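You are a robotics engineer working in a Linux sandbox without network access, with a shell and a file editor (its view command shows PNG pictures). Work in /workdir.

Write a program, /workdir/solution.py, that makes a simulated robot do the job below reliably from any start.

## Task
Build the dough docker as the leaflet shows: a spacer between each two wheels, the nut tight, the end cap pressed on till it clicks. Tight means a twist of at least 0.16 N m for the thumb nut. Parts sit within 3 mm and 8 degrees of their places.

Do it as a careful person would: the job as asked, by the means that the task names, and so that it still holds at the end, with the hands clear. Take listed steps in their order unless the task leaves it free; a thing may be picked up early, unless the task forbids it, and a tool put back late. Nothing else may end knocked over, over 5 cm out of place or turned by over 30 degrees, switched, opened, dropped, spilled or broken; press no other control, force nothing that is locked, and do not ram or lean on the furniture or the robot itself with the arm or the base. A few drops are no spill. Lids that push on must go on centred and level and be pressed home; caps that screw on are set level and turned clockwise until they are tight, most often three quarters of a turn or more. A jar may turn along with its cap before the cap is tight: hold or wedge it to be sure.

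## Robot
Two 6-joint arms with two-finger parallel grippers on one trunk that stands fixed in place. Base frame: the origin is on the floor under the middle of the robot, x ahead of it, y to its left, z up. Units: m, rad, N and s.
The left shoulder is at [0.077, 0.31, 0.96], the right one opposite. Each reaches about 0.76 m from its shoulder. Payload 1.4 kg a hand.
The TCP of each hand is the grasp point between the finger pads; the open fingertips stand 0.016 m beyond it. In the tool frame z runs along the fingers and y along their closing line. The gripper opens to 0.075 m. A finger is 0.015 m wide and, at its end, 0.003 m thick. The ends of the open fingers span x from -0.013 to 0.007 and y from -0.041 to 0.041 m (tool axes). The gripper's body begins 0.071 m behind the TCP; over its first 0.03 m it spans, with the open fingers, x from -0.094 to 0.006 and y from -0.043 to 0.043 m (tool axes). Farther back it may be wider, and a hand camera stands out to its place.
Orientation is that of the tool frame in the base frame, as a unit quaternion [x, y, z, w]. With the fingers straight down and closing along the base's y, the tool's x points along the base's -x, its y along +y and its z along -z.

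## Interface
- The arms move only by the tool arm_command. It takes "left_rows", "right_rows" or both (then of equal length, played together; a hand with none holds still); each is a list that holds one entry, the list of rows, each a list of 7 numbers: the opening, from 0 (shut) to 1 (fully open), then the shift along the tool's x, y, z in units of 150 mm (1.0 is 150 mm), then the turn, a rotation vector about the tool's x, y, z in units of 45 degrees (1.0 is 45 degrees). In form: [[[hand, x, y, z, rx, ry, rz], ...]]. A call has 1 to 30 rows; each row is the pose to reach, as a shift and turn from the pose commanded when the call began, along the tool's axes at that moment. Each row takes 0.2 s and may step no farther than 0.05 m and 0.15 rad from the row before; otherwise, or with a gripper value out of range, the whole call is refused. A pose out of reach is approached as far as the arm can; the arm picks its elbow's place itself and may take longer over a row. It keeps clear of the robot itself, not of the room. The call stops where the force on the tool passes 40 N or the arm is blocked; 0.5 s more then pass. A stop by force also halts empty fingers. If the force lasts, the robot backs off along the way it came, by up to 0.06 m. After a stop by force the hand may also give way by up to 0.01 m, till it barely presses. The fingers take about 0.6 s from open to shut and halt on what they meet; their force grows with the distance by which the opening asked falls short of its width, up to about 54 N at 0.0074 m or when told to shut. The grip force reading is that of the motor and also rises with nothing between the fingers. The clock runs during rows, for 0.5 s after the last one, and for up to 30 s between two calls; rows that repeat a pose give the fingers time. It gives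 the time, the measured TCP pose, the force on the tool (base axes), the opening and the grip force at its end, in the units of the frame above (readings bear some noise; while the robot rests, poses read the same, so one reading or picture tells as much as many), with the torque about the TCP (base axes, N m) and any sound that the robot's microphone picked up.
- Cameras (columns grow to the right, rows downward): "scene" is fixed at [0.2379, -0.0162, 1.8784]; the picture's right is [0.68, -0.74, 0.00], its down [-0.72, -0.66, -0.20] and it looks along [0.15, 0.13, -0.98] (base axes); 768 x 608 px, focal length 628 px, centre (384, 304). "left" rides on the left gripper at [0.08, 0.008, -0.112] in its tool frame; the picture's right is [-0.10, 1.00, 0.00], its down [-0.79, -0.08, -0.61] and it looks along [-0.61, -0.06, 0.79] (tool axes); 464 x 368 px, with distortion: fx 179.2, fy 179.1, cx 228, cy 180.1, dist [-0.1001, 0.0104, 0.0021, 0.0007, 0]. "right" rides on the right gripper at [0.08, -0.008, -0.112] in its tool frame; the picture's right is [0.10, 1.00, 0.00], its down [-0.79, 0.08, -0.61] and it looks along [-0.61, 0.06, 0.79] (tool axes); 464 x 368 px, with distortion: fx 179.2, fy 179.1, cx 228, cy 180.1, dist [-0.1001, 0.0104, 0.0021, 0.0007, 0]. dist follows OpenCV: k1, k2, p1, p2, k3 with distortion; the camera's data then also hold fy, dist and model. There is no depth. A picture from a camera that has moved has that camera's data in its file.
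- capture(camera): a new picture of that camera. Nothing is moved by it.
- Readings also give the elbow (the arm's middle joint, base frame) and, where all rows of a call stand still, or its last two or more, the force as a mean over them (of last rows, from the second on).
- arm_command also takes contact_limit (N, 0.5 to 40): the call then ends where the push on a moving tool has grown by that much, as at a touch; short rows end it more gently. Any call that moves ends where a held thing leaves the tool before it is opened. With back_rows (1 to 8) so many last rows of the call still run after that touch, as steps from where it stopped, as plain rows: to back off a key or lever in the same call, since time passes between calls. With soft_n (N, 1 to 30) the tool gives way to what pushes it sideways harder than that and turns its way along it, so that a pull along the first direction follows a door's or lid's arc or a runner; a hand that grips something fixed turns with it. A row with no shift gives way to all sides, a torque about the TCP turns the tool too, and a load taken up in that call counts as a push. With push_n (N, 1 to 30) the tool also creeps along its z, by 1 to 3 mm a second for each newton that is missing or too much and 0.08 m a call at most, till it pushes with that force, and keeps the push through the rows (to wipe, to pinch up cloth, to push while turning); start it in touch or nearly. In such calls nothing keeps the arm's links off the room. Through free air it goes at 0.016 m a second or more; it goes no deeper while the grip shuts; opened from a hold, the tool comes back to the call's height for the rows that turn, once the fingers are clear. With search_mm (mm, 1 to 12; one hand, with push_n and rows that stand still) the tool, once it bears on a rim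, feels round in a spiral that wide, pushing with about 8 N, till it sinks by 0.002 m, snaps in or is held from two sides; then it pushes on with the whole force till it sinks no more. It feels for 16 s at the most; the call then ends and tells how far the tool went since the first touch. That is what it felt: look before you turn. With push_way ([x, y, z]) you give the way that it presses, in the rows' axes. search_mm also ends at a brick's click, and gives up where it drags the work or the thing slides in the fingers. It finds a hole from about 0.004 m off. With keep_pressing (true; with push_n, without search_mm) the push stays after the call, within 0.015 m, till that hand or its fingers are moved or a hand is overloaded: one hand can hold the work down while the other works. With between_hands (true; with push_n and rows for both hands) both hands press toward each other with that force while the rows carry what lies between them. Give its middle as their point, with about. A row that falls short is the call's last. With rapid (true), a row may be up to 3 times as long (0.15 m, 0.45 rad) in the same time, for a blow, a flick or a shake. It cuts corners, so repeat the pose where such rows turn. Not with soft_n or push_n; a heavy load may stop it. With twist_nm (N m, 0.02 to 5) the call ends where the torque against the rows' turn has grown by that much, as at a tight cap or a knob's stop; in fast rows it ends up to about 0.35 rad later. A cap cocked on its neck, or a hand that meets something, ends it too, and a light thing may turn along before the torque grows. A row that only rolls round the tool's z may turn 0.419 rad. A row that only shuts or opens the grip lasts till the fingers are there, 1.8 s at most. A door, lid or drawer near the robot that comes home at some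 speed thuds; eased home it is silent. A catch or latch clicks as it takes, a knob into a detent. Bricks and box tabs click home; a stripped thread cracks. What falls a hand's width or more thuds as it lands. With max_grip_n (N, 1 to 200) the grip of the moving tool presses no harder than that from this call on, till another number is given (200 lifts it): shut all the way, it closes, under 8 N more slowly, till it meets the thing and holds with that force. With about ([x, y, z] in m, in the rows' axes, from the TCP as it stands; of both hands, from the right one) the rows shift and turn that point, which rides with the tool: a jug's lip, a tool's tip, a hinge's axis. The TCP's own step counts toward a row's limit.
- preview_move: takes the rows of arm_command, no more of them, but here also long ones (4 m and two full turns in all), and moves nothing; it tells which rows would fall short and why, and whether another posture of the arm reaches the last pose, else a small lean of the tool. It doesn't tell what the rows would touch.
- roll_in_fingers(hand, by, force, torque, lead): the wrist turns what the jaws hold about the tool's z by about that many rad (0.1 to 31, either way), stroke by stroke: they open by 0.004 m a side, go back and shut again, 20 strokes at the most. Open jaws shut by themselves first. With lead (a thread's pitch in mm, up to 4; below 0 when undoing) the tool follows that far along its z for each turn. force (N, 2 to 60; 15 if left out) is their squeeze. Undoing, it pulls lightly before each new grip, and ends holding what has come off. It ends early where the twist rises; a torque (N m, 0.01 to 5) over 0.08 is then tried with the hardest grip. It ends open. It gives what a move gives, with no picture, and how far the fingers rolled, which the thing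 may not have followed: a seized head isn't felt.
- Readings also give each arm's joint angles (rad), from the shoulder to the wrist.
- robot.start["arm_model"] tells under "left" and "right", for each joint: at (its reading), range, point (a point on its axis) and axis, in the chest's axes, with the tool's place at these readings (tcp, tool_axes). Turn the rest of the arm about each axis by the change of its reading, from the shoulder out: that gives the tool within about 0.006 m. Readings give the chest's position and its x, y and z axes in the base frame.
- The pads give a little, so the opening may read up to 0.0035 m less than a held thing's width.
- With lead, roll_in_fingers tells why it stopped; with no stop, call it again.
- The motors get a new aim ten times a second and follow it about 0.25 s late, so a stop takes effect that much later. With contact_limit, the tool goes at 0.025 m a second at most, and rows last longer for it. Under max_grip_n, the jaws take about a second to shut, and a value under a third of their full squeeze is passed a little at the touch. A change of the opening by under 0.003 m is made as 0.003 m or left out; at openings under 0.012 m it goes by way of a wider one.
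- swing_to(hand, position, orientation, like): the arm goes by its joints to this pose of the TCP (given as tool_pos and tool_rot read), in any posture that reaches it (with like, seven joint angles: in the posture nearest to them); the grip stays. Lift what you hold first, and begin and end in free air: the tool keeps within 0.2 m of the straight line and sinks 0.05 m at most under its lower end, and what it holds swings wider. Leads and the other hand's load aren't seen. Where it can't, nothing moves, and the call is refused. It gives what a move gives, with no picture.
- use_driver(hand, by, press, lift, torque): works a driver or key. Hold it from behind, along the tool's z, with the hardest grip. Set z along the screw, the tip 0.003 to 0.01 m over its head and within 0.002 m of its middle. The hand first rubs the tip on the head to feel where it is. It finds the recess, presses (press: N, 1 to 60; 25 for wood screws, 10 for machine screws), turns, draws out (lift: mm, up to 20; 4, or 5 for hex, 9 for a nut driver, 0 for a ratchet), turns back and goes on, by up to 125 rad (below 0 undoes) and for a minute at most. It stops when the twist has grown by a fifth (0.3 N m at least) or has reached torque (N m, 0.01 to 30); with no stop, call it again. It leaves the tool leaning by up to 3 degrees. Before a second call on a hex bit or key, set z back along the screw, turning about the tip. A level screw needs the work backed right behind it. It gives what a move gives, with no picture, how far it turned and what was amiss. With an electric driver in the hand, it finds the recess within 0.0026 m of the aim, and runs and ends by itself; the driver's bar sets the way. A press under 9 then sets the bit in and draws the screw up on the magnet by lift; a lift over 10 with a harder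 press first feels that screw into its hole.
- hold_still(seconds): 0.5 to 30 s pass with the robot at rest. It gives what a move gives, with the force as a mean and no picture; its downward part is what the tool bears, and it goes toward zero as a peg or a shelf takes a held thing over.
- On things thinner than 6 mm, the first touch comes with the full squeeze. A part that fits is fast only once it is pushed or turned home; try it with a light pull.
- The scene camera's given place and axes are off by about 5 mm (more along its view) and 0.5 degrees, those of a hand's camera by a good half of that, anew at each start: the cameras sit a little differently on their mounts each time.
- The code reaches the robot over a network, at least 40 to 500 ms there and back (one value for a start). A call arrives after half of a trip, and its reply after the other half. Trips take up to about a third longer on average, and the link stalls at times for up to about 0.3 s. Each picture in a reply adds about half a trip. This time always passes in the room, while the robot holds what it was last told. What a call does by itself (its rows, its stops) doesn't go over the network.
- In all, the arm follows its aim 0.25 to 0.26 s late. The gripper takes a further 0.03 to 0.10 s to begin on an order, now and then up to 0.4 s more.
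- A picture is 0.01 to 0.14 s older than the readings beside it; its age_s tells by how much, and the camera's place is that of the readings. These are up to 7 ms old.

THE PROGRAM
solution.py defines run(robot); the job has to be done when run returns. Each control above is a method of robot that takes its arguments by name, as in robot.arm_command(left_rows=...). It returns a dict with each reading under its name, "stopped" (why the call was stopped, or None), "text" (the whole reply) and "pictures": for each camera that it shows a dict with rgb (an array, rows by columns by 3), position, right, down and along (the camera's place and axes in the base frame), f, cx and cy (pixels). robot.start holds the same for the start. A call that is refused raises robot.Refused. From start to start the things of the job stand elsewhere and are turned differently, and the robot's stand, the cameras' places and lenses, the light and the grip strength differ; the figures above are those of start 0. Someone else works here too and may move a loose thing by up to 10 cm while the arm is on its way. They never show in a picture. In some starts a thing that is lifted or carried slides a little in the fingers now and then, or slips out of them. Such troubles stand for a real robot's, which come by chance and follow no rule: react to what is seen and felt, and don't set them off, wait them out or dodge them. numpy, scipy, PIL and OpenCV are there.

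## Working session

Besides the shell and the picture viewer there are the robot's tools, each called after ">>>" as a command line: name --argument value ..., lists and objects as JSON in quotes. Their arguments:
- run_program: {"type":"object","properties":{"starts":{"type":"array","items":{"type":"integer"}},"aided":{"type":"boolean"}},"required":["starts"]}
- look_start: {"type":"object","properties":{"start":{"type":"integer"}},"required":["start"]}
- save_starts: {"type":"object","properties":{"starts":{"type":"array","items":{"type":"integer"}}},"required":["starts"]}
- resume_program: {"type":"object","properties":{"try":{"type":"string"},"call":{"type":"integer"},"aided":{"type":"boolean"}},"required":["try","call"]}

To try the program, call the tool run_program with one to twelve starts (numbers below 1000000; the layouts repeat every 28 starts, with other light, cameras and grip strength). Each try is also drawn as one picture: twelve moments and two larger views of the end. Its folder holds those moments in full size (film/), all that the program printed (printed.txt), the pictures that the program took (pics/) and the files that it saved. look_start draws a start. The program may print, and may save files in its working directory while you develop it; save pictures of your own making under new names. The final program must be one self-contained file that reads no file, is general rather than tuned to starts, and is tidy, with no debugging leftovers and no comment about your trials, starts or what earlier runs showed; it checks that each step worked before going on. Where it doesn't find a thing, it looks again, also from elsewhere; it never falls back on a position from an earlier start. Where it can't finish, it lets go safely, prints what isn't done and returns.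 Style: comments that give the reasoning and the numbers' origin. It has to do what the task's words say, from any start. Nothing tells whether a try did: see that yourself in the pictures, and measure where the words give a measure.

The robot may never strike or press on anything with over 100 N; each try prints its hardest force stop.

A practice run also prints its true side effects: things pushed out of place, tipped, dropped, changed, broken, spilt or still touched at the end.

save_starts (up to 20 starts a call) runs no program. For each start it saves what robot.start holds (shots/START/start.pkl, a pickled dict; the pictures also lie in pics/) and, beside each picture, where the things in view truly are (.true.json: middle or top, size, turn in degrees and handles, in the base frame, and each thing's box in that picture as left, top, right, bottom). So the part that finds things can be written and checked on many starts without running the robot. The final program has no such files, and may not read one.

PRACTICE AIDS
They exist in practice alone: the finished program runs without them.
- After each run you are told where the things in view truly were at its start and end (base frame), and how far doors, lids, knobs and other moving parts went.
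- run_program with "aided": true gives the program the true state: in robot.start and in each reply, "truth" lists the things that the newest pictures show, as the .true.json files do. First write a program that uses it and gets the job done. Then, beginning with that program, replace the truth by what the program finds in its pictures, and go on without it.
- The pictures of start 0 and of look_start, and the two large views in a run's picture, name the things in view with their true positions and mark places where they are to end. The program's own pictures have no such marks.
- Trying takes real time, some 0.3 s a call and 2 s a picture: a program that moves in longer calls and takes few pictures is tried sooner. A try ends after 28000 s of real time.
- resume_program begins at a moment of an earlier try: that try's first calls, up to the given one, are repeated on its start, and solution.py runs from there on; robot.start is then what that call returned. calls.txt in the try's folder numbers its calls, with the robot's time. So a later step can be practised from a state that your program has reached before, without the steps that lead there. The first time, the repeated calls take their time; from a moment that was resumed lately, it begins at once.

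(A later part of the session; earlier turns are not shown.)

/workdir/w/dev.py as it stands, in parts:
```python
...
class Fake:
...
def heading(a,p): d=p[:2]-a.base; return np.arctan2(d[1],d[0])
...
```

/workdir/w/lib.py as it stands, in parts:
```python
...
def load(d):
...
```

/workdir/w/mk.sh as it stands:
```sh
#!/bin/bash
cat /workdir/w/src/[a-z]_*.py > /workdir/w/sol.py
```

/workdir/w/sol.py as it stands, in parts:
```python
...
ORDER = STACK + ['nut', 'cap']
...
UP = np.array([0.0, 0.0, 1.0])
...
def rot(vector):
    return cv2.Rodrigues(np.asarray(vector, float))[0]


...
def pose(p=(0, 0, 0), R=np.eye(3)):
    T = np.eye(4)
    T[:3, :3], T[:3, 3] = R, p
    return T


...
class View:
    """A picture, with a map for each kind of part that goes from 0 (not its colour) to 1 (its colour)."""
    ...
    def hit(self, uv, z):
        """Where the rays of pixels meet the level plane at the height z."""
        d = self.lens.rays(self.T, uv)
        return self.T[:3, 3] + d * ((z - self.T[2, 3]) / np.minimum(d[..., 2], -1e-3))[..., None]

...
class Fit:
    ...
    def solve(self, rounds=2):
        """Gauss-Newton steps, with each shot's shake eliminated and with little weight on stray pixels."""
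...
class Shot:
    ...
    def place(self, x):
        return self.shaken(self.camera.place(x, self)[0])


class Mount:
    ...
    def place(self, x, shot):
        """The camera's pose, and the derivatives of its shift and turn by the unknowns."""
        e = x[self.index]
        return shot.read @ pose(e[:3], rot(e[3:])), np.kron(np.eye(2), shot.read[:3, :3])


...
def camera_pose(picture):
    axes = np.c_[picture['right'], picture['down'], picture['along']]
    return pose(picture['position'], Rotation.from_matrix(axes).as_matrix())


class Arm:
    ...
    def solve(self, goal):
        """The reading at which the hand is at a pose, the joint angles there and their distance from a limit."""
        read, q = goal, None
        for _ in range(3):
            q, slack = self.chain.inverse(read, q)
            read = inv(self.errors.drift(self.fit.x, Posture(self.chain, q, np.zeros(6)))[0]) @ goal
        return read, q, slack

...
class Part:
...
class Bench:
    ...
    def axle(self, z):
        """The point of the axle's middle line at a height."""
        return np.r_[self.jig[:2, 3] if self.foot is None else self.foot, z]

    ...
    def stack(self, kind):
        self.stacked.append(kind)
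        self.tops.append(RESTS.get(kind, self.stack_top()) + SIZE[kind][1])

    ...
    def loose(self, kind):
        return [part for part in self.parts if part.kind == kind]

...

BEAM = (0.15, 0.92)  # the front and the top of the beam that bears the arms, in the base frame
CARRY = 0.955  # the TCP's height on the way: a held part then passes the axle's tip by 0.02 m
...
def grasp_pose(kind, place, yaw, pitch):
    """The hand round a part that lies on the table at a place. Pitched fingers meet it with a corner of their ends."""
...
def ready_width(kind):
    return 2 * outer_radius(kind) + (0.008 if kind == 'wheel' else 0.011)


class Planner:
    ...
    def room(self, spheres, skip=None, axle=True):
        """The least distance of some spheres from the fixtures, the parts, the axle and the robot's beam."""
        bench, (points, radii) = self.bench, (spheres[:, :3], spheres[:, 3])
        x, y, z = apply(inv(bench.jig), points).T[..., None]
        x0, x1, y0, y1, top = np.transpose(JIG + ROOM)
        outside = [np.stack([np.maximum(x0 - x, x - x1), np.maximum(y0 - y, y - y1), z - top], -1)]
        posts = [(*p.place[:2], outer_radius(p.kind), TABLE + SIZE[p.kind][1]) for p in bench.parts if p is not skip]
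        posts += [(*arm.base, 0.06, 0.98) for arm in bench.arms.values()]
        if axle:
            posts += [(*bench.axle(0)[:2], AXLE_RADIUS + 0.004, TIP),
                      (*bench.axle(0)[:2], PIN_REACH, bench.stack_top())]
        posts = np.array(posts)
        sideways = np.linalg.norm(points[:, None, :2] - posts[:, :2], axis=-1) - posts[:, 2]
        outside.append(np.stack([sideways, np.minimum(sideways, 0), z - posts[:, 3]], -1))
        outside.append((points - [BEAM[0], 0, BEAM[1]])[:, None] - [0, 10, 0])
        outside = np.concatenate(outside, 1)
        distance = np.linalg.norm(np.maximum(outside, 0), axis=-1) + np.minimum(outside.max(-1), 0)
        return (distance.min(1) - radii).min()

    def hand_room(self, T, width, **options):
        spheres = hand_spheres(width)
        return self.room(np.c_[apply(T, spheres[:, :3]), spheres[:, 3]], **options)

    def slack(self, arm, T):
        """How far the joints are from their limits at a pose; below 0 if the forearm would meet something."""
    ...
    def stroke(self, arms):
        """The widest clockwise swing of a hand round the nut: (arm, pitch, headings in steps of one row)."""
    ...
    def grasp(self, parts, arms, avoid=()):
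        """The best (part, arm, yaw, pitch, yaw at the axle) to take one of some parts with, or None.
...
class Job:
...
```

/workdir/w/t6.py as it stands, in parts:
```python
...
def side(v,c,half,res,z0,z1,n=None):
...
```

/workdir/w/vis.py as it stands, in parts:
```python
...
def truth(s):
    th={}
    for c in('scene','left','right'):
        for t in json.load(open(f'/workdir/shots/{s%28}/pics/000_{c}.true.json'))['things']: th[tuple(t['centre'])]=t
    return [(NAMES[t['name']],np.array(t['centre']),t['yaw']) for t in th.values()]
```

```bash
cd /workdir/w; ls ../runs | tail -8; python cond.py $(ls ../runs | grep '^021'); cat lib.py; cat vis.py | head -40
```

```text
017_start0
018_start0
019_start0
020_start0
021_start22
021_start3
021_start4
021_start9
===== 021_start22  v #30 <parts {'bush': 2, 'wheel': 7, 'spacer': 6, 'nut': 1, 'cap': 1} unknowns 129>
bush r p35 t60 g(1 1 -0)..[0,0|2] s7 s7 s6 s7 s2 l2 v0.90 #52
wheel l p35 t38 g(3 0 3)..[0,0|8] px(0 3 0.73).[-0.6,0|1] s8 s3 l4 v1.00/0.00 #74
spacer r p35 t106 g(0 0 -0) px(2 -1 0.91) px(-3 -2 0.82).[0,0|8]..[-0.6,0|2] s5 s2 l3 v0.99 #96
wheel l p35 t152 g(2 0 1)...[-0.4,0|9].[0.2,0|-1] s7 v0.99/0.02 #118
spacer r p35 t198 g(1 2 1) px(-2 -1 0.81)...[-0.4,0|8].[0.2,0|8].[-1.8,0|1] s8 v0.98 #146
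wheel l p35 t242 g(4 -0 2)...[0,0|-4] s7 v1.00/0.01 #164
spacer r p35 t294 g(1 1 0) px(-4 -2 0.74)...[-1.2,0|8].[-2,0|8].[0.2,0|9] px(2 0 0.75).. px(-2 0 0.75).[-3,0|8].[0,0|9]..[-3.2,0|8].[1.4,0|8]..[-1.2,0|9].[-4.4,0|9]...[-1.2,-1.2|9]
spacer r p35 t446 g(0 -0 1) px(-4 -2 0.74)..[-1.2,0|7].[-2,0|7].. px(2 0 0.77).[0.2,0|8] px(-2 0 0.73)..[-3,0|8].[0,0|8]...[-3.2,0|7].[1.4,0|7]..[-1.2,0|8]...[-4.4,0|8]..[-1.2,-1.2|1] s6 v0.99 #303
wheel l p35 t331 g(2 1 2).[0,0|-1] s7 v0.99/0.01 #317
spacer r p35 t569 g(-2 -1 1)..[-1.2,0|-2] s6 v0.99 #333
wheel l p35 t601 g(6 -1 2)...[0,0|9]...[-0.6,0|-4] s7 v0.99/0.01 #359
spacer l p50 t680 <! target unseen>
spacer r p44 t635 g(-0 -0 0)...[-1.2,0|2] s6 v0.99 #379
wheel l p35 t693 g(4 0 2)...[-0.4,0|0] s7 v0.98/0.01 #397
spacer r p50 t731 g(0 1 2).[-1.2,0|0] s5 v0.99 #413
wheel l p35 t770 g(2 0 2)...[-0.4,0|3] s6 v1.00/0.01 #431
bush r p47 t805 g(-1 1 0).[-1.2,0|-0] s-2 l-2 v0.84 #446
nut r p35 t871 g(3 -2 1)...[-1.2,0|8].[-1.8,0|8].[0.2,0|8]...[-3,0|8]..[0.4,0|8]..[-2,0|8].[-4,0|5] s5 v0.91 #497 <stroke right 40.0 15 t 954.9> 112 111 111 111 112 112 112 112 112 112 111 112 112 112 112 112 112 112 112 27! 4! <seen [True, True]> v0.88 #595
cap r p35 t1218 g(0 -1 0).[-2.8,0|7]..[-3.6,0|0] p p p p p p pSNAP7.3 v0.93 #622 <BUILT 17>
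===== 021_start3  v0.93 #17 <parts {'bush': 2, 'wheel': 6, 'spacer': 6, 'nut': 1, 'cap': 1} unknowns 123>
bush l p35 t26 g(1 -0 2).[0,0|-1] s7 s7 s6 s-1 l0 v0.91 #34
wheel l p35 t57 g(3 1 2).[0,0|9].[-0.6,0|9]..[1.4,0|9].[-1.8,0|-1] s7 s7 s7 s7 s6 v1.00/0.00 #65
spacer l p30 t107 g(-0 0 1)..[-1,0|1] s0 l-1 v0.99 #81
wheel l p35 t132 g(2 -1 2).[-1,0|1] s2 l1 v1.00/0.01 #95
spacer l p35 t156 g(-1 -0 1).[-1,0|-1] s7 v0.99 #108
wheel l p30 t178 g(4 2 2).[-1,0|0] s7 v1.00/0.02 #121
spacer l p35 t201 g(2 0 2)..[-1,0|9].[-1.6,0|-0] s7 v0.98 #140
wheel l p30 t229 g(3 1 2).[-1.4,0|-0] s7 v1.00/0.01 #153
spacer l p35 t254 g(1 -0 2)...[-1.4,0|-1] s5 v0.97 #170
wheel l p40 t279 <bad width 0.0426>
wheel l p40 t289 g(1 0 2).[-1.4,0|1] s8 v1.00/0.02 #188
spacer l p35 t311 g(-0 -0 2).[-1.4,0|-0] s7 v0.99 #201
wheel l p50 t333 <! target unseen>
wheel l p50 t337 <! target unseen>
wheel l p50 t341 <! target unseen> <! no plan wheel [array([0.15, 0.44, 0.74])]>
wheel l p50 t349 <! target unseen> <! no plan wheel [array([0.15, 0.44, 0.74])]> <! NOT FINISHED Unfinished('no wheel could be picked up')>
===== 021_start4  v0.00 #30 <parts {'bush': 2, 'wheel': 7, 'spacer': 6, 'nut': 1, 'cap': 1} unknowns 129>
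bush l p35 t34 g(1 -2 1)..[0,0|9]..[-0.6,0|8].[1.4,0|9]..[-1.8,0|3] s6 s3 l6 <! let go thud> v0.91 #66
wheel l p35 t114 g(4 0 1)..[-1,0|1] s7 s1 l1 v1.00/0.00 #83
spacer r p35 t60 g(1 0 2)...[0,0|11]..[-0.6,0|10].[1.4,0|10].[-1.8,0|9].[1.6,0|10].[-0.8,0|9]..[-2.8,0|9].[2.8,0|10].[0.4,-0.8|9].[0.4,1.2|9]
spacer l p35 t149 g(-0 -1 -0).[-1,0|9].[-1.8,0|4] s7 s4 l3 v0.99 #165
wheel l p35 t276 g(1 0 1).[-1.6,0|-1] s7 <! let go thud> v1.00/0.01 #178
spacer r p35 t244 g(0 -1 1).[0,0|9].[-0.6,0|6].[1.4,0|9].[-1.8,0|1] s7 v0.99 #204
wheel l p35 t304 g(3 -0 1).[-1.6,0|1] s7 v1.00/0.01 #218
spacer r p35 t348 g(-0 0 1).[-1,0|4] s7 v0.99 #232
wheel l p35 t376 g(1 1 1)..[-1.6,0|1] s3 l4 v0.99/0.01 #249
spacer r p35 t404 g(1 -1 1)...[-1,0|1] s7 v0.99 #269
wheel l p35 t437 g(1 1 1).[-1.6,0|0] s7 v0.99/0.00 #283
spacer r p44 t472 g(2 1 1).[-1,0|9]..[-1.8,0|3] s6 v0.99 #305
wheel l p35 t501 g(2 1 1)...[-1.6,0|9].[-1,0|1] s6 v0.99/0.01 #327
spacer r p44 t540
spacer r p35 t586 g(1 -1 -1)...[-1.6,0|-1] s2 l4 v0.99 #348
wheel l p44 t580 g(2 -0 1)?.[-1.2,0|-0] s7 v1.00/0.00 #362
bush r p44 t622 g(1 0 -0).[-1.6,0|4] s7 v0.89 #376
nut r p35 t675 g(-0 -2 -1)...[-1.6,0|2] s2 v0.90 #393 <stroke left 40.0 16 t 652.0> 120 120 120 120 120 120 120 120 120 120 120 120 120 120 120 120 120 115! 18! <seen [True, True]> v0.91 #484
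cap r p47 t707 g(0 1 1).[-1.6,0|1] p p p p p p p p p pSNAP7. v0.92 #511 <BUILT 17>
===== 021_start9  v0.92 #30 <parts {'bush': 2, 'wheel': 7, 'spacer': 6, 'nut': 1, 'cap': 1} unknowns 132>
bush l p30 t30
bush l p35 t61 g(1 1 0)..[0,0|8].[-0.6,0|-0] s6 s2 l-1 v0.91 #54
wheel l p30 t94 g(1 0 0).[-0.4,0|1] s6 s3 l1 v1.00/0.00 #69
spacer l p35 t119 g(-2 -0 -0)..[-0.4,0|8].[0.2,0|2] s3 l1 v0.99 #89
wheel l p35 t149 g(1 -0 0).[0,0|1] s6 v1.00/0.03 #102
spacer l p35 t169 g(-1 0 1)..[0,0|9].[-0.6,0|8]..[1.4,0|9].[-1.8,0|2] s7 v0.99 #131
wheel l p35 t210 g(1 0 -1).[-1,0|0] s7 v1.00/0.02 #144
spacer l p35 t230 g(-0 1 -1).[-1,0|1] s6 v0.99 #157
wheel l p35 t250 g(1 0 -0).[-1,0|-0] s0 l-0 v1.00/0.02 #171
spacer l p35 t273 g(0 1 -0).[-1,0|1] s1 l1 v0.99 #185
wheel l p35 t296 g(2 0 -0).[-1,0|1] s1 l2 v1.00/0.01 #199
spacer l p35 t319 g(0 0 -0).[-1,0|2] s6 v0.98 #212
wheel l p35 t340 g(2 1 0).[-1,0|-0] s1 l0 v1.00/0.01 #226
spacer l p35 t362 g(1 -0 -0).[-1,0|6].[-1.6,0|2] s7 v0.99 #243
wheel l p35 t386 g(2 -1 0)...[-1.4,0|1] s2 l2 v1.00/0.02 #261
bush l p35 t412 g(0 -0 -1)...[-1.4,0|2] s6 v0.87 #278
nut r p47 t55 <! target unseen>
nut r p47 t449 <! target unseen>
nut r p47 t454 g(1 -0 -2) px(4 -0 0.78)..[0,0|8]..[-0.6,0|8].[1.4,0|7]...[-1.8,0|8].[1.6,0|7]..[-0.8,0|8].[-2.8,0|8].[2.8,0|7]..[0.4,-0.8|8].[0.4,1.2|8] <! no plan nut []>
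nut r p47 t549 <! target unseen> <! no plan nut []>
nut r p47 t572 <! target unseen> <! no plan nut []>
nut r p47 t595 <! target unseen> <! NOT FINISHED Unfinished('no nut could be picked up')>
import numpy as np, cv2, pickle, os, glob, json
from scipy.spatial.transform import Rotation as Ro
from scipy.optimize import least_squares
np.set_printoptions(precision=4,suppress=True,linewidth=200)
def rot(v): return cv2.Rodrigues(np.asarray(v,float))[0]
def rvec(R): return Ro.from_matrix(R).as_rotvec()
DOWN=np.diag([-1.,1,-1])
J=[0,1,3,4,5,6]
class Kin:
    def __init__(s,start,side):
        m=start['arm_model'][side]; c=np.array(start['chest position'])
        c=np.array([0,0,0.96])
        s.at=np.array(m['at'])[J]; s.pt=np.array(m['point'])[J]+c
        a=np.array(m['axis'])[J]; s.ax=a/np.linalg.norm(a,axis=1)[:,None]
        s.lim=np.array(m['range'])[J]; s.p0=np.array(m['tcp'])+c
        s.R0=Ro.from_matrix(np.array(m['tool_axes']).T).as_matrix()
    def fk(s,q,full=False):
        R=np.eye(3);t=np.zeros(3);A=[];P=[]
        for a,p,d in zip(s.ax,s.pt,q-s.at):
            A.append(R@a);P.append(R@p+t)
            r=rot(a*d); t=t+R@(p-r@p); R=R@r
        p=R@s.p0+t
        if full: return p,R@s.R0,np.array(A),np.array(P)
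        return p,R@s.R0
    def ik(s,p,R,q=None):
        q=np.array(s.at if q is None else q)
        for i in range(60):
            pp,RR,A,P=s.fk(q,True)
            e=np.r_[p-pp,0.3*rvec(R@RR.T)]
            if np.linalg.norm(e)<1e-5: break
            Jm=np.c_[np.cross(A,pp-P),0.3*A].T
            d=np.linalg.solve(Jm.T@Jm+1e-4*np.eye(6),Jm.T@e)
            q=q+d*min(1,0.4/np.abs(d).max())
        return q,np.linalg.norm(e),np.minimum(q-s.lim[:,0],s.lim[:,1]-q)
def down(yaw=0,pitch=0):
    # pitch>0: fingers point forward
    return rot([0,0,yaw])@rot([0,-pitch,0])@DOWN
class Log:
    def __init__(s,robot): s.r=robot; s.start=robot.start; s.Refused=robot.Refused; s.f=open('log.pkl','wb'); s.put('start',{},robot.start)
    def put(s,n,kw,r):
        r=dict(r); r['pictures']={c:{**p,'rgb':cv2.imencode('.png',p['rgb'])[1]} for c,p in r.get('pictures',{}).items()}
        pickle.dump((n,kw,r),s.f); s.f.flush()
    def __getattr__(s,n):
        def f(**kw):
            r=getattr(s.r,n)(**kw); s.put(n,kw,r); return r
        return f
def load(d):
    out=[]
    with open(d+'/log.pkl','rb') as f:
        while True:
            try: n,kw,r=pickle.load(f)
            except EOFError: break
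            for p in r['pictures'].values(): p['rgb']=cv2.imdecode(p['rgb'],1)
            out.append((n,kw,r))
    return out
class Arm:
    def __init__(s,robot,side,start=None):
        s.r=robot;s.side=side;s.k=Kin(start or robot.start,side);s.grip=1.0
        s.upd(robot.start if side+'_tool_pos' in robot.start else robot.hold_still(seconds=0.5))
    def upd(s,r):
        s.last=r;s.p=np.array(r[s.side+'_tool_pos']);s.R=Ro.from_quat(r[s.side+'_tool_rot']).as_matrix();s.q=np.array(r[s.side+'_joint angles'])[J]
        s.w=r[s.side+'_grip_width'];s.F=np.array(r[s.side+'_force']);return r
    def move(s,p=None,R=None,grip=None,step=0.03,hold=0,**kw):
        if grip is not None: s.grip=grip
        d=np.zeros(3) if p is None else s.R.T@(np.array(p)-s.p); w=np.zeros(3) if R is None else rvec(s.R.T@R)
        n=int(max(1,np.ceil(np.linalg.norm(d)/step),np.ceil(np.linalg.norm(w)/0.13)))
        rows=[[s.grip,*(d*min(i,n)/n/0.15),*(w*min(i,n)/n/(np.pi/4))] for i in range(1,n+1+hold)]
        r=s.upd(s.r.arm_command(**{s.side+'_rows':[np.array(rows).tolist()]},**kw))
        if r['stopped']: print('stopped',r['stopped'])
        return r
    def swing(s,p,R): return s.upd(s.r.swing_to(hand=s.side,position=list(map(float,p)),orientation=Ro.from_matrix(R).as_quat().tolist()))
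    def pic(s): return s.r.capture(camera=s.side)['pictures'][s.side]
from lib import *
TABLE=0.740
UP=np.array([0,0,1.])
SIZE={'bush':(0.0095,0.008),'spacer':(0.0125,0.008),'wheel':(0.0168,0.009),'nut':(0.015,0.012),'cap':(0.007,0.012)}
BORE=0.0046
PIN_REACH=0.029
def ramp(x,a,b): return np.clip((x-a)/(b-a),0,1)
def ring(r,n=24):
    a=np.arange(n)*2*np.pi/n
    return np.c_[r*np.cos(a),r*np.sin(a),np.zeros(n)]
class View:
    def __init__(s,pic):
        s.rgb=pic['rgb']; s.h,s.w=s.rgb.shape[:2]
        s.K=np.array([[pic['f'],0,pic['cx']],[0,pic.get('fy',pic['f']),pic['cy']],[0,0,1.]])
        s.dist=np.array(pic.get('dist',np.zeros(5)),float)
        s.C=np.array(pic['position'],float); s.R=Ro.from_matrix(np.c_[pic['right'],pic['down'],pic['along']]).as_matrix()
        s.C0,s.R0=s.C,s.R
        f=np.log(cv2.GaussianBlur(s.rgb.astype('f4'),(0,0),0.6)+8)
        u=f[...,2]-f[...,1]; v=f[...,0]-f[...,1]; l=f[...,1]
        wood=(u<-0.07)&(u>-0.4)&(v>-0.12)&(v<0.16)&(l>4.6)
        yy,xx=np.mgrid[0:s.h:4,0:s.w:4]
        P=s.hit(np.c_[xx.ravel(),yy.ravel()],TABLE)
        near=(np.hypot(P[:,0]-0.48,P[:,1]-0.1)<0.38).reshape(xx.shape)&wood[::4,::4]
        us,vs=u[::4,::4][near],v[::4,::4][near]
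        if len(us)<20: u0,v0=-0.19,0.02
        else:
            u0=np.percentile(us,30)
            for _ in range(4):
                m=abs(us-u0)<0.05; u0,v0=np.median(us[m]),np.median(vs[m])
        s.u0,s.v0=u0,v0
        du,dv=u-u0,v-v0
        wood=((abs(du)<0.07)&(abs(dv)<0.06)).astype('f4')
        l0=np.median(l[wood>0]) if wood.any() else l.mean()
        wood*=l>l0-0.8
        sm=lambda a:cv2.blur(cv2.blur(a,(31,31)),(31,31))
        dl=l-(sm(l*wood)+0.02*l0)/(sm(wood)+0.02)
        s.du,s.dv,s.dl,s.wood=du,dv,dl,wood
        grey=ramp(abs(dv+0.06),0.2,0.13)
        s.alpha={'spacer':ramp(du,0.05,0.65)*ramp(dv,-0.08,-0.16),
                 'bush':ramp(-du,0.04,0.42)*ramp(dv+0.35*du,0.16,0.08),
```

```bash
cd /workdir/w; grep -l layouts.pkl *.py; cat $(grep -l layouts.pkl t*.py | tail -1); sed -n '/^def truth/,/^def /p;/^def sheet/,/^def /p' vis.py; grep -n -A14 '^--- spacer right' ../runs/021_start4/printed.txt | head -60
```

```text
t18.py
t24.py
t29.py
t7.py
t8.py
from vis import *
lay=pickle.load(open('layouts.pkl','rb'))
ims=[]
for s in range(28):
    d=pickle.load(open(f'../shots/{s}/start.pkl','rb'))
    o=[]
    for side in ('left','right'):
        p=d['pictures'][side]; R=Ro.from_quat(d[side+'_tool_rot']).as_matrix()
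        o.append((R.T@(np.array(p['position'])-d[side+'_tool_pos'])*1000).round(1)); o.append((R.T@np.array(p['along'])).round(3)); o.append(round(p['f'],1))
    if s<10: print(s,d['chest position'],*o)
    v=View(d['pictures']['scene']); og,yaw,parts=lay[s]
    g=np.arange(-0.45,0.5,0.004); Y,X=np.meshgrid(-g,0.1-g[20:-20]); P=np.stack([X,Y,X*0+0.86],-1)@rot([0,0,yaw]).T+[*og,0]
    uv=v.px(P).astype('f4'); im=cv2.remap(v.rgb,uv[...,0],uv[...,1],cv2.INTER_LINEAR)[...,::-1].copy()
    for y in (-0.3,0): cv2.line(im,(int((0.45-y)/0.004),0),(int((0.45-y)/0.004),300),(0,0,255),1)
    cv2.putText(im,str(s),(3,14),0,0.5,(0,255,255),1); ims.append(im)
print(d['arm_model']['right'])
sheet(ims,7)
def sheet(ims,n,name='/workdir/w/v.jpg'):
    ims=list(ims)
    h=max(i.shape[0] for i in ims); w=max(i.shape[1] for i in ims)
    ims=[cv2.copyMakeBorder(i,0,h-i.shape[0],0,w-i.shape[1],0) for i in ims]
    while len(ims)%n: ims.append(np.zeros_like(ims[0]))
    cv2.imwrite(name,np.vstack([np.hstack(ims[i:i+n]) for i in range(0,len(ims),n)]),[1,92])
NAMES={'brass bush':'bush','pin wheel':'wheel','blue spacer':'spacer','thumb nut':'nut'}
def truth(s):
def truth(s):
    th={}
    for c in('scene','left','right'):
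        for t in json.load(open(f'/workdir/shots/{s%28}/pics/000_{c}.true.json'))['things']: th[tuple(t['centre'])]=t
    return [(NAMES[t['name']],np.array(t['centre']),t['yaw']) for t in th.values()]
92:--- spacer right [ 0.4  -0.09  0.74] [31.61 35.   36.74] t 59.7
93-over [ 3.2  -2.25  3.7 ]
94-over [-0.69 -1.05  0.78]
95-down [-1.74  2.36  2.59]
96-grasp off [1.44 0.32 2.46] width 24.0
97-held px [ 0.02 -0.3 ] score 0.90
98-held [ 4.72 -0.   14.29]
99-   rod 0.36 of 0.61
100-   rod 0.38 of 0.80
101-held px [-0.6  -0.38] score 0.85
102-hover [0.2  0.65 1.01] off [0.05 0.92 1.01] axle [526.52  47.85]
103-   rod 0.09 of 0.45
104-   rod 0.39 of 0.84
105-held px [-0.53 -0.62] score 0.87
106-hover [-1.35 -0.09 -4.09] off [-1.44 -0.05 -4.09] axle [526.62  47.86]
--
211:--- spacer right [ 0.4  -0.09  0.74] [31.51 35.   36.71] t 244.0
212-over [-0.26 -1.51  1.01]
213-down [-1.12  0.51  1.73]
214-grasp off [ 0.48 -1.06  1.23] width 24.0
215-held px [-0.61 -0.75] score 0.89
216-held [ 3.41 -0.53 13.93]
217-   rod 0.51 of 0.62
218-   rod -0.22 of 0.83
219-held px [-0.35 -0.98] score 0.84
220-hover [-0.15 -0.07 -3.8 ] off [-0.21  0.31 -3.8 ] axle [528.19  48.64]
221-peck [0. 0.] [1.18 2.73 9.38]
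222-   rod 0.17 of 0.83
223-   rod 0.01 of 1.06
224-held px [-0.3  -0.48] score 0.82
225-hover [0.72 0.31 3.69] off [0.7  0.46 3.69] axle [528.29  48.53]
--
264:--- spacer right [ 0.51 -0.14  0.74] [20.03 35.   36.65] t 348.5
265-over [-0.05 -2.43 -0.6 ]
266-down [-1.2   0.39  1.23]
267-grasp off [-0.5   0.12  0.89] width 24.0
268-held px [-0.22 -0.52] score 0.87
269-held [ 2.07 -0.21 14.12]
270-   rod 0.31 of 0.61
271-   rod -0.69 of 0.81
272-held px [-0.28 -0.35] score 0.83
273-hover [-0.61  0.36  0.83] off [-0.54  0.58  0.83] axle [528.7  48.5]
274-peck [-1.  0.] [-0.29  0.73  3.64]
275-step [-0.03  0.8   7.06]
276-   top spacer 0.99
277-   rod 0.20 of 0.92
278-   rod 0.31 of 1.70
--
309:--- spacer right [ 0.51 -0.06  0.74] [27.57 35.   36.66] t 404.1
310-over [ 0.22 -3.75  0.43]
311-over [-1.52  0.05 -0.16]
312-down [1.05 1.95 1.47]
313-grasp off [ 1.34 -0.74  0.79] width 24.0
314-held px [-0.09 -0.84] score 0.88
315-held [ 3.79 -0.13 13.09]
316-   rod 0.65 of 0.60
317-   rod 0.01 of 0.80
318-held px [-0.27 -0.87] score 0.87
319-hover [0.12 0.84 0.95] off [-0.    1.33  0.95] axle [528.69  48.27]
320-   rod -0.14 of 0.44
```

View /workdir/shots/3/pics/000_scene.png

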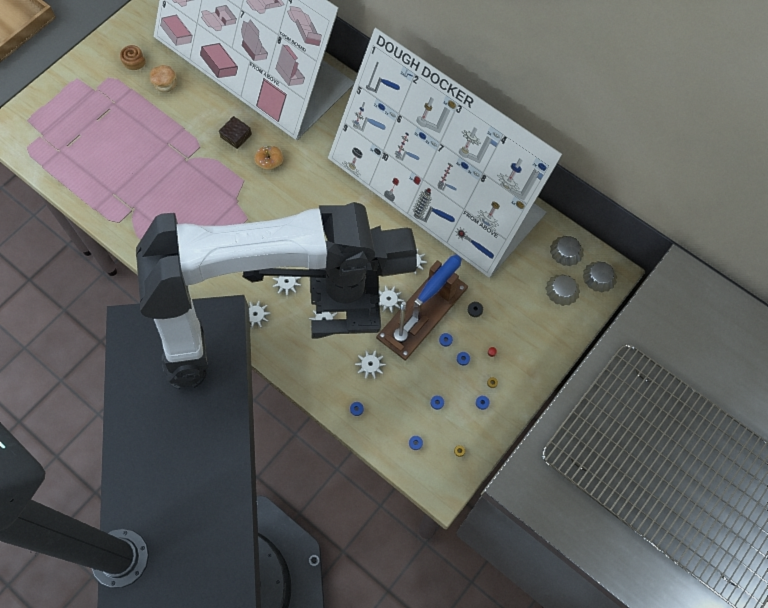

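```bash
cd /workdir/w; cat > t31.py <<'EOF'
from dev import *
lay=pickle.load(open('layouts.pkl','rb'))
print(lay[3][0],lay[3][1],[(p[0],np.round(p[1],3)) for p in lay[3][2]] if isinstance(lay[3][2],list) else lay[3][2])
for s in (3,0,6):
    d=pickle.load(open(f'../shots/{s}/start.pkl','rb'))
    p=d['pictures']['scene']; v=View(p,camera_pose(p))
    if s==3:
        for z in (0.88,0.9,0.92,0.94): print(z,v.hit([[245,296],[107,306],[258,600],[100,600]],z)*1000)
        m=d['arm_model']['left']; print(m)
EOF
python t31.py; sed -n 92,175p ../runs/021_start4/printed.txt | grep -v rod
```

```text
[0.44 0.37] 0.7848888517284058 [('bush', array([0.6 , 0.26, 0.74])), ('wheel', array([0.48, 0.53, 0.74])), ('spacer', array([0.55, 0.31, 0.74])), ('wheel', array([0.34, 0.57, 0.74])), ('spacer', array([0.52, 0.35, 0.74])), ('wheel', array([0.42, 0.45, 0.74])), ('spacer', array([0.58, 0.23, 0.74])), ('wheel', array([0.23, 0.5 , 0.74])), ('spacer', array([0.49, 0.23, 0.74])), ('wheel', array([0.38, 0.32, 0.74])), ('spacer', array([0.45, 0.16, 0.74])), ('wheel', array([0.17, 0.44, 0.74])), ('spacer', array([0.34, 0.24, 0.74])), ('wheel', array([0.3 , 0.42, 0.74])), ('bush', array([0.52, 0.14, 0.74])), ('nut', array([0.59, 0.41, 0.75])), ('cap', array([0.61, 0.32, 0.75]))]
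0.88 [[153.83 428.52 880.  ]
 [-87.76 435.53 880.  ]
 [151.46 -80.46 880.  ]
 [-88.58 -54.38 880.  ]]
0.9 [[156.5  419.51 900.  ]
 [-81.52 426.42 900.  ]
 [154.16 -81.93 900.  ]
 [-82.32 -56.24 900.  ]]
0.92 [[159.17 410.51 920.  ]
 [-75.27 417.31 920.  ]
 [156.87 -83.41 920.  ]
 [-76.07 -58.1  920.  ]]
0.94 [[161.84 401.5  940.  ]
 [-69.03 408.2  940.  ]
 [159.57 -84.88 940.  ]
 [-69.81 -59.96 940.  ]]
{'at': [-0.08168, 0.01885, 0.0, 1.62892, 1.48039, 1.56661, -0.08884], 'range': [[-2.58309, 3.01942], [-1.53589, 2.05949], [0.0, 0.0], [0.03491, 3.05433], [-1.53589, 1.53589], [0.03491, 3.10669], [-2.05949, 2.05949]], 'point': [[0.06, 0.3, -0.0409], [0.0799, 0.3016, 0.0], [0.0799, 0.3016, 0.0], [0.0849, 0.302, 0.264], [0.333, 0.3223, 0.3049], [0.3733, 0.3257, 0.2315], [0.3344, 0.3223, 0.1957]], 'axis': [[0.0, 0.0, -1.0], [-0.0817, 0.9967, 0.0], [0.0, 0.0, 0.0], [-0.0817, 0.9967, 0.0], [-0.0817, 0.9967, 0.0], [0.9966, 0.0817, 0.0134], [-0.0137, 0.0031, 0.9999]], 'slides': [False, False, False, False, False, False, False], 'tcp': [0.2922, 0.3223, 0.0641], 'tool_axes': [[-0.9999, 0.0072, -0.0138], [0.0072, 1.0, -0.003], [0.0137, -0.0031, -0.9999]]}
--- spacer right [ 0.4  -0.09  0.74] [31.61 35.   36.74] t 59.7
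over [ 3.2  -2.25  3.7 ]
over [-0.69 -1.05  0.78]
down [-1.74  2.36  2.59]
grasp off [1.44 0.32 2.46] width 24.0
held px [ 0.02 -0.3 ] score 0.90
held [ 4.72 -0.   14.29]
held px [-0.6  -0.38] score 0.85
hover [0.2  0.65 1.01] off [0.05 0.92 1.01] axle [526.52  47.85]
held px [-0.53 -0.62] score 0.87
hover [-1.35 -0.09 -4.09] off [-1.44 -0.05 -4.09] axle [526.62  47.86]
held px [-0.6  -0.41] score 0.86
hover [ 0.52  0.3  -1.54] off [ 0.55  0.23 -1.54] axle [526.56  47.9 ]
peck [0. 0.] [ 2.82  0.26 10.53]
held px [-0.57 -0.21] score 0.85
hover [ 0.75 -0.78  3.57] off [ 0.85 -0.82  3.57] axle [526.46  47.87]
held px [-0.63 -0.45] score 0.86
hover [-0.57 -0.58 -0.8 ] off [-0.78 -0.61 -0.8 ] axle [526.61  48.02]
peck [-0.6  0. ] [4.08 0.73 9.6 ]
held px [-0.56 -0.18] score 0.84
hover [0.26 0.82 1.07] off [0.07 0.61 1.07] axle [526.64  48.31]
peck [1.4 0. ] [3.27 0.59 9.71]
held px [-0.67 -0.3 ] score 0.84
hover [-0.13 -0.1  -0.9 ] off [-0.2  -0.56 -0.9 ] axle [526.41  48.72]
peck [-1.8  0. ] [1.13 0.69 8.93]
held px [-0.71 -0.31] score 0.84
hover [-0.86 -0.52 -0.37] off [-1.17 -0.28 -0.37] axle [526.81  48.71]
peck [1.6 0. ] [3.77 0.48 9.69]
held px [-0.75 -0.17] score 0.82
hover [ 1.14 -0.7  -0.98] off [ 1.1  -0.78 -0.98] axle [526.79  48.8 ]
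peck [-0.8  0. ] [2.47 0.33 9.41]
held px [-0.75  0.01] score 0.80
hover [0.33 0.8  2.37] off [0.03 0.98 2.37] axle [527.14  48.84]
held px [-0.77 -0.18] score 0.82
hover [-0.08  0.38 -0.49] off [-0.28  0.28 -0.49] axle [527.24  49.04]
peck [-2.8  0. ] [2.18 0.27 9.18]
held px [-0.72 -0.28] score 0.83
hover [-1.17 -0.41 -1.37] off [-1.13 -0.45 -1.37] axle [527.19  49.05]
peck [2.8 0. ] [2.79 0.22 9.5 ]
held px [-0.71 -0.18] score 0.80
hover [ 0.28  0.04 -0.23] off [ 0.39  0.02 -0.23] axle [527.09  48.99]
peck [ 0.4 -0.8] [ 4.33 -0.    9.31]
held px [-0.72  0.  ] score 0.78
hover [ 0.52 -0.78  2.16] off [ 0.49 -0.69  2.16] axle [527.17  48.93]
peck [0.4 1.2] [3.53 0.15 9.25]
--- spacer left [0.43 0.01 0.74] [-37.57  35.   -28.25] t 149.3
over [ 0.75 -1.25  1.66]
down [-0.8  -0.17 -0.12]
grasp off [-0.4  -1.1  -0.03] width 22.4
held px [-0.93  0.62] score 0.96
held [ 1.15 -0.72 13.27]
held px [-0.26  0.38] score 0.97
hover [-0.09 -0.06 -0.18] off [-0.01 -0.13 -0.18] axle [527.13  49.04]
peck [-1.  0.] [ 3.23 -3.7   8.62]
```

```bash
cd /workdir/w; grep -A3 '^--- bush' ../runs/021_start9/printed.txt | head -8; grep -B1 -A3 '^--- spacer right' ../runs/021_start4/printed.txt | tail -14; ls ../runs/021_start9; tail -5 ../runs/021_start9/calls.txt; grep -c . ../runs/021_start*/calls.txt; python - <<'EOF'
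import pickle,numpy as np
lay=pickle.load(open('layouts.pkl','rb'))
for s in (9,4): print([(p[0],np.round(p[1][:2],3).tolist()) for p in lay[s][2] if p[0] in('bush','spacer')])
EOF
grep -h '^---' ../runs/021_start9/printed.txt ../runs/021_start4/printed.txt | grep -v wheel
```

```text
--- bush left [0.52 0.05 0.74] [-28.33  30.   -21.11] t 30.3
--- bush left [ 0.57 -0.05  0.74] [-34.36  35.   -21.11] t 60.9
over [1.92 1.53 9.44]
down [-1.07  1.19  0.77]
grasp off [1.01 1.46 0.14] width 17.8
--
--- bush left [ 0.49 -0.    0.74] [-35.31  35.   -20.89] t 411.8
over [ 1.15 -1.39  0.62]
down [1.05 1.95 1.47]
--
CK s10 call 283
--- spacer right [0.5  0.   0.74] [46.52 44.   36.6 ] t 472.2
over [-0.45 -4.25 -1.33]
over [-0.46  0.1  -0.13]
down [0.01 1.98 1.13]
--
CK s12 call 327
--- spacer right [ 0.61 -0.01  0.74] [63.57 44.   36.62] t 539.9
--- spacer right [ 0.64 -0.09  0.74] [20.31 35.   36.62] t 585.8
over [1.34 1.29 4.06]
down [0.08 0.67 0.6 ]
grasp off [ 1.45 -1.3  -0.61] width 24.0
calls.txt
film
film.png
log.pkl
pics
printed.txt
solution.py
366 600.1 s capture
367 606.3 s arm_command
368 613.0 s arm_command
369 613.1 s capture
370 619.7 s arm_command
../runs/021_start22/calls.txt:623
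../runs/021_start3/calls.txt:213
../runs/021_start4/calls.txt:512
../runs/021_start9/calls.txt:370
[('bush', [0.525, 0.057]), ('spacer', [0.485, -0.049]), ('spacer', [0.546, 0.006]), ('spacer', [0.45, 0.048]), ('spacer', [0.417, -0.017]), ('spacer', [0.323, -0.004]), ('spacer', [0.316, 0.067]), ('bush', [0.576, -0.045])]
[('bush', [0.376, 0.029]), ('spacer', [0.61, -0.009]), ('spacer', [0.507, -0.064]), ('spacer', [0.491, 0.0]), ('spacer', [0.502, -0.137]), ('spacer', [0.426, 0.014]), ('spacer', [0.393, -0.093]), ('bush', [0.57, -0.184])]
--- bush left [0.52 0.05 0.74] [-28.33  30.   -21.11] t 30.3
--- bush left [ 0.57 -0.05  0.74] [-34.36  35.   -21.11] t 60.9
--- spacer left [0.31 0.06 0.74] [-43.24  35.   -21.07] t 119.2
--- spacer left [ 0.32 -0.01  0.74] [-50.03  35.   -20.92] t 168.9
--- spacer left [0.45 0.04 0.74] [-33.64  35.   -20.8 ] t 230.5
--- spacer left [ 0.41 -0.02  0.74] [-42.33  35.   -20.81] t 273.3
--- spacer left [ 0.48 -0.05  0.74] [-40.02  35.   -20.82] t 319.1
--- spacer left [0.54 0.   0.74] [-31.81  35.   -20.84] t 361.5
--- bush left [ 0.49 -0.    0.74] [-35.31  35.   -20.89] t 411.8
--- nut right [0.59 0.09 0.75] [72.44 47.   47.2 ] t 55.4
--- nut right [0.59 0.09 0.75] [72.43 47.   47.2 ] t 449.4
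--- nut right [0.59 0.09 0.75] [72.43 47.   47.2 ] t 453.9
--- nut right [0.59 0.09 0.75] [72.4  47.   47.17] t 548.6
--- nut right [0.59 0.09 0.75] [72.43 47.   47.19] t 571.8
--- nut right [0.59 0.09 0.75] [72.42 47.   47.2 ] t 595.4
--- bush left [0.38 0.03 0.74] [-40.17  35.   -28.23] t 33.9
--- spacer right [ 0.4  -0.09  0.74] [31.61 35.   36.74] t 59.7
--- spacer left [0.43 0.01 0.74] [-37.57  35.   -28.25] t 149.3
--- spacer right [ 0.4  -0.09  0.74] [31.51 35.   36.71] t 244.0
--- spacer right [ 0.51 -0.14  0.74] [20.03 35.   36.65] t 348.5
--- spacer right [ 0.51 -0.06  0.74] [27.57 35.   36.66] t 404.1
--- spacer right [0.5  0.   0.74] [46.52 44.   36.6 ] t 472.2
--- spacer right [ 0.61 -0.01  0.74] [63.57 44.   36.62] t 539.9
--- spacer right [ 0.64 -0.09  0.74] [20.31 35.   36.62] t 585.8
--- bush right [ 0.57 -0.18  0.74] [-23.31  44.    36.64] t 621.9
--- nut right [ 0.59 -0.08  0.75] [22.69 35.   36.64] t 675.3
--- cap right [ 0.55 -0.02  0.75] [53.66 47.   36.7 ] t 707.2
```

```bash
cd /workdir/w; python - <<'EOF'
import re
p='src/f_plan.py'; s=open(p).read()
s=s.replace("BEAM = (0.15, 0.92)  # the front and the top of the beam that bears the arms, in the base frame",
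"BEAM = (0.155, 0.42, 0.92)  # the front, the ends and the top of the beam that bears the arms, in the base frame")
s=s.replace("outside.append((points - [BEAM[0], 0, BEAM[1]])[:, None] - [0, 10, 0])",
"outside.append((np.c_[points[:, 0], abs(points[:, 1]), points[:, 2]] - BEAM)[:, None])")
open(p,'w').write(s)
EOF
./mk.sh; cat > t32.py <<'EOF'
from dev import *
import sol
sol.log=lambda *a:None
lay=pickle.load(open('layouts.pkl','rb'))
def mk(s):
    d=pickle.load(open(f'../shots/{s}/start.pkl','rb'))
    j=Job(Fake(d)); b=j.bench; og,yaw,parts=lay[s]
    b.jig=pose([*og,0],rot(UP*yaw))
    T=truth(s)
    for k,pl,*r in parts:
        y=[t[2] for t in T if np.linalg.norm(t[1]-pl)<0.003]
        p=Part(b.fit,k,pl,np.radians(y[0]) if y and y[0] is not None else 0); p.sightings=3; b.parts.append(p)
    j.arms=[a for a in j.arms if np.linalg.norm(b.axle(0)[:2]-a.base)<0.64]
    return j
if __name__=='__main__':
  for s in map(int,sys.argv[1:]) if len(sys.argv)>1 else range(28):
    j=mk(s); b=j.bench; out=''; t0=time.time()
    for k in ORDER:
        plan=j.planner.grasp(b.loose(k),j.arms)
        if plan is None: out+=' NONE-%s%s'%(k,[np.round(p.place[:2],2).tolist() for p in b.loose(k)]); b.parts.remove(b.loose(k)[0])
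        else:
            part,arm,yaw,pitch,ya=plan; sw=np.degrees(yaw-arm.heading(part.place)); b.parts.remove(part)
            room=j.planner.hand_room(grasp_pose(k,part.place,yaw,pitch),ready_width(k))*1000
            if abs(sw)>45 or pitch>0.8 or pitch<0.4 or room<4: out+=' %s%s:p%.0f,s%.0f,r%.0f'%(k[0],arm.side[0],np.degrees(pitch),sw,room)
        b.stack(k)
    a,p,y=j.planner.stroke(j.arms)
    print(s,''.join(a.side[0] for a in j.arms),out,'| stroke',len(y),'%.1fs'%(time.time()-t0))
EOF
python t32.py; grep -A8 '115' ../runs/021_start4/printed.txt | tail -22
```

```text
0 lr  bl:p50,s24,r2 | stroke 15 1.3s
1 lr  | stroke 22 1.0s
2 lr  sr:p47,s60,r6 wl:p50,s-22,r8 cr:p47,s12,r7 | stroke 19 1.6s
3 l  wl:p44,s-69,r11 sl:p10,s-48,r5 NONE-wheel[[0.17, 0.44]] nl:p50,s48,r6 | stroke 22 0.8s
4 lr  wl:p44,s-62,r10 cr:p47,s24,r6 | stroke 17 1.2s
5 lr  | stroke 19 1.1s
turn 115 w 28.8 [-0.59  0.7   0.35] [ 0.08  0.   -0.1 ] stopped in row 15 (left hand): the torque grew by the amount asked; the commanded pose is now the measured one 
   top nut 0.90
   rod -0.92 of 0.95
   rod -1.60 of 1.81
back [-0.6  -1.59 -7.  ]
turn 18 w 28.4 [-2.48 -0.69 -7.42] [ 0.01 -0.11 -0.32] stopped in row 3 (left hand): the torque grew by the amount asked; the commanded pose is now the measured one 
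   top nut 0.86
   rod 0.57 of 1.01
   rod -1.73 of 1.85Traceback (most recent call last):
  File "/workdir/w/t32.py", line 20, in <module>
    if plan is None: out+=' NONE-%s%s'%(k,[np.round(p.place[:2],2).tolist() for p in b.loose(k)]); b.parts.remove(b.loose(k)[0])
                                                                                                                  ~~~~~~~~~~^^^
IndexError: list index out of range
```

```bash
cd /workdir/w; sed -i 's/        plan=j.planner.grasp(b.loose(k),j.arms)/        if not b.loose(k): out+=" missing "+k; b.stack(k); continue\n        plan=j.planner.grasp(b.loose(k),j.arms)/' t32.py; python t32.py $(seq 6 27); cat > t33.py <<'EOF'
from t32 import *
j=mk(3); b=j.bench; P=j.planner; a=j.arms[0]
part=min(b.loose('wheel'),key=lambda p:p.place[0]); print(part.place*1000)
for pitch in (0,10,20,30,40):
    print(pitch,end=': ')
    for sw in range(-144,145,18):
        T=grasp_pose('wheel',part.place,a.heading(part.place)+rad(sw),rad(pitch))
        r=P.hand_room(T,0.066,skip=part); s=a.solve(T)[2]
        print('%d(%.0f %.2f%s)'%(sw,r*1000,s,'x' if s>0 and P.slack(a,T)<0 else ''),end=' ')
    print()
EOF
python t33.py
```

```text
6 lr  sr:p47,s24,r6 NONE-bush[[0.72, 0.01]] missing cap | stroke 19 2.2s
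7 lr  | stroke 17 1.3s
8 lr  br:p47,s60,r2 | stroke 17 1.2s
9 lr  wl:p47,s-17,r7 nr:p50,s36,r8 | stroke 21 1.5s
10 lr  sr:p44,s48,r7 bl:p50,s36,r7 missing cap | stroke 17 1.6s
11 lr  nr:p50,s36,r9 | stroke 19 1.6s
12 lr  sr:p50,s48,r5 sr:p44,s60,r4 | stroke 19 1.5s
13 lr  | stroke 17 1.4s
14 lr  bl:p50,s24,r6 | stroke 19 1.7s
15 lr  sr:p47,s-48,r7 wl:p47,s-43,r7 br:p47,s0,r28 | stroke 15 1.6s
16 lr  cr:p50,s24,r1 | stroke 19 1.8s
17 lr  br:p50,s36,r6 nr:p50,s24,r4 | stroke 17 1.9s
18 lr  | stroke 17 2.2s
19 lr  sr:p47,s60,r6 | stroke 15 2.1s
20 lr  nr:p44,s48,r9 | stroke 19 1.4s
21 lr  bl:p47,s-24,r8 | stroke 17 1.6s
22 lr  sr:p50,s-48,r6 br:p47,s-36,r6 | stroke 15 1.5s
23 lr  sr:p47,s-36,r6 wl:p47,s-36,r6 | stroke 15 1.1s
24 lr  wl:p50,s-34,r6 br:p50,s60,r6 missing cap | stroke 17 1.3s
25 lr  missing cap | stroke 17 1.4s
26 lr  cr:p47,s36,r7 | stroke 17 1.1s
27 lr  nr:p47,s36,r6 | stroke 19 1.2s
[168.  439.  744.4]
0: -144(-48 -0.25) -126(-36 0.12x) -108(-28 0.27x) -90(-20 0.33) -72(-6 0.39) -54(3 0.44) -36(-22 0.48) -18(-45 0.50) 0(-55 0.51) 18(-33 0.50) 36(-9 0.48) 54(3 0.44) 72(-12 0.39) 90(-24 -2.92) 108(-30 -2.62) 126(-38 -2.29) 144(-59 -1.92) 
10: -144(-48 -0.40) -126(-34 -0.07) -108(-28 0.26x) -90(-29 0.31x) -72(-21 0.32x) -54(-10 0.32x) -36(-28 0.32x) -18(-57 0.33x) 0(-69 0.33) 18(-41 0.33) 36(-9 0.32x) 54(-13 0.32x) 72(-23 0.32x) 90(-28 -2.75) 108(-31 -2.43) 126(-39 -2.10) 144(-54 -1.76) 
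20: -144(-44 -0.53) -126(-34 -0.24) -108(-24 0.07x) -90(-26 0.32x) -72(-29 0.27x) -54(-26 0.22x) -36(-34 0.18x) -18(-68 0.16x) 0(-80 0.15x) 18(-47 0.16x) 36(-20 0.18x) 54(-29 0.22x) 72(-31 0.27x) 90(-27 -2.56) 108(-29 -2.23) 126(-39 -1.93) 144(-44 -1.63) 
30: -144(-35 -0.64) -126(-35 -0.40) -108(-29 -0.12) -90(-26 0.19x) -72(-30 0.27x) -54(-36 0.16x) -36(-38 0.06x) -18(-76 -0.01) 0(-89 -0.03) 18(-52 -0.00) 36(-34 0.06x) 54(-32 0.16x) 72(-29 0.27x) 90(-26 -2.35) 108(-28 -2.04) 126(-33 -1.77) 144(-28 -1.52) 
40: -144(-17 -0.74) -126(-29 -0.54) -108(-30 -0.31) -90(-28 -0.03) -72(-31 0.30x) -54(-36 0.13x) -36(-43 -0.04) -18(-82 -0.16) 0(-96 -0.21) 18(-56 -0.16) 36(-45 -0.04) 54(-35 0.13x) 72(-29 0.30x) 90(-27 -2.13) 108(-27 -1.85) 126(-26 -1.63) 144(-11 -1.43) 
```

```bash
cd /workdir/w; for s in 3 4 9 22; do echo == $s; python - $s <<'EOF'
import sys,re
L=open(f'/workdir/runs/021_start{sys.argv[1]}/printed.txt').read().split('\n')
for side in('left','right'):
  out=''
  for i,l in enumerate(L):
    if l.startswith('---'): w=l.split()
    if l.startswith('grasp off') and w[2]==side:
        n=re.findall(r'-?\d+\.?\d*',L[i+1]); m=re.findall(r'-?\d+\.?\d*',L[i+2])
        out+=' %s(%s|%.1f %.1f)'%(w[1][0],' '.join('%.1f'%float(x) for x in n[:2])+' '+n[-1],float(m[0]),float(m[2]))
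  print(side,out)
EOF
done
```

```text
== 3
left  b(1.1 -0.3 0.95|4.5 14.4) w(1.2 0.4 0.96|8.4 15.4) s(0.4 -0.7 0.95|2.3 14.2) w(0.7 0.2 0.97|7.8 15.1) s(0.5 -0.3 0.96|2.3 14.8) w(1.0 1.1 0.96|7.5 15.8) s(0.7 -0.1 0.96|4.9 13.1) w(1.3 0.9 0.97|7.3 15.7) s(0.6 -0.5 0.95|4.3 13.7) w(-0.2 0.9 0.96|7.1 16.1) s(0.3 0.2 0.97|2.7 14.8)
right 
== 4
left  b(-0.9 -0.1 0.96|3.5 13.2) w(-0.4 1.9 0.96|6.8 14.6) s(-0.9 0.6 0.96|1.1 13.3) w(-1.1 0.1 0.97|6.7 14.7) w(-0.5 1.2 0.97|6.8 14.4) w(-0.9 0.2 0.97|6.8 14.6) w(-0.8 0.2 0.97|7.0 14.6) w(-0.5 0.8 0.97|6.7 15.1) w(-0.9 0.5 0.96|7.3 14.1)
right  s(0.0 -0.3 0.90|4.7 14.3) s(-0.6 -0.8 0.89|3.4 13.9) s(-0.2 -0.5 0.87|2.1 14.1) s(-0.1 -0.8 0.88|3.8 13.1) s(0.1 -0.9 0.88|4.8 12.5) s(-0.4 -0.4 0.92|2.7 11.9) b(-0.6 -0.1 0.93|3.3 12.6) n(-0.2 -0.6 0.95|0.3 11.4) c(-0.6 -0.1 0.88|1.3 10.9)
== 9
left  b(-1.0 0.1 0.96|2.8 12.6) w(-1.1 0.9 0.96|5.9 14.8) s(-1.3 1.0 0.98|-0.1 13.5) w(-1.5 0.8 0.96|6.0 14.2) s(-1.4 1.4 0.95|1.1 13.9) w(-1.3 -0.2 0.97|6.4 13.5) s(-1.3 0.2 0.96|1.3 12.7) w(-1.6 0.0 0.95|6.2 13.8) s(-1.3 -0.1 0.97|2.1 12.7) w(-1.5 0.5 0.96|6.4 13.8) s(-1.3 -0.1 0.96|1.8 12.7) w(-1.4 0.8 0.97|6.3 14.3) s(-1.0 0.1 0.95|2.2 12.4) w(-1.5 1.2 0.97|6.2 14.4) b(-1.1 0.0 0.94|2.0 12.6)
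right  n(-1.9 -1.1 0.87|1.0 10.2)
== 22
left  w(-0.1 1.3 0.97|7.7 16.3) w(0.1 0.5 0.98|7.0 14.8) w(0.6 1.3 0.98|7.3 15.4) w(0.2 0.5 0.98|7.7 15.3) w(0.2 1.5 0.98|8.1 14.7) w(0.1 1.1 0.97|7.7 15.6) w(-0.1 0.7 0.98|7.1 15.3)
right  b(1.2 -0.3 0.94|2.6 12.7) s(2.0 -1.4 0.91|2.7 12.8) s(1.4 0.1 0.86|3.3 12.8) s(0.6 0.4 0.80|2.8 12.6) s(1.0 0.2 0.82|2.1 13.6) s(1.1 -0.6 0.84|0.8 14.8) s(0.4 -0.9 0.82|3.1 13.0) s(1.0 0.0 0.91|4.7 13.3) b(0.4 -0.1 0.91|2.2 14.1) n(1.2 0.8 0.94|3.8 10.1) c(0.7 -0.3 0.84|0.6 11.1)
```

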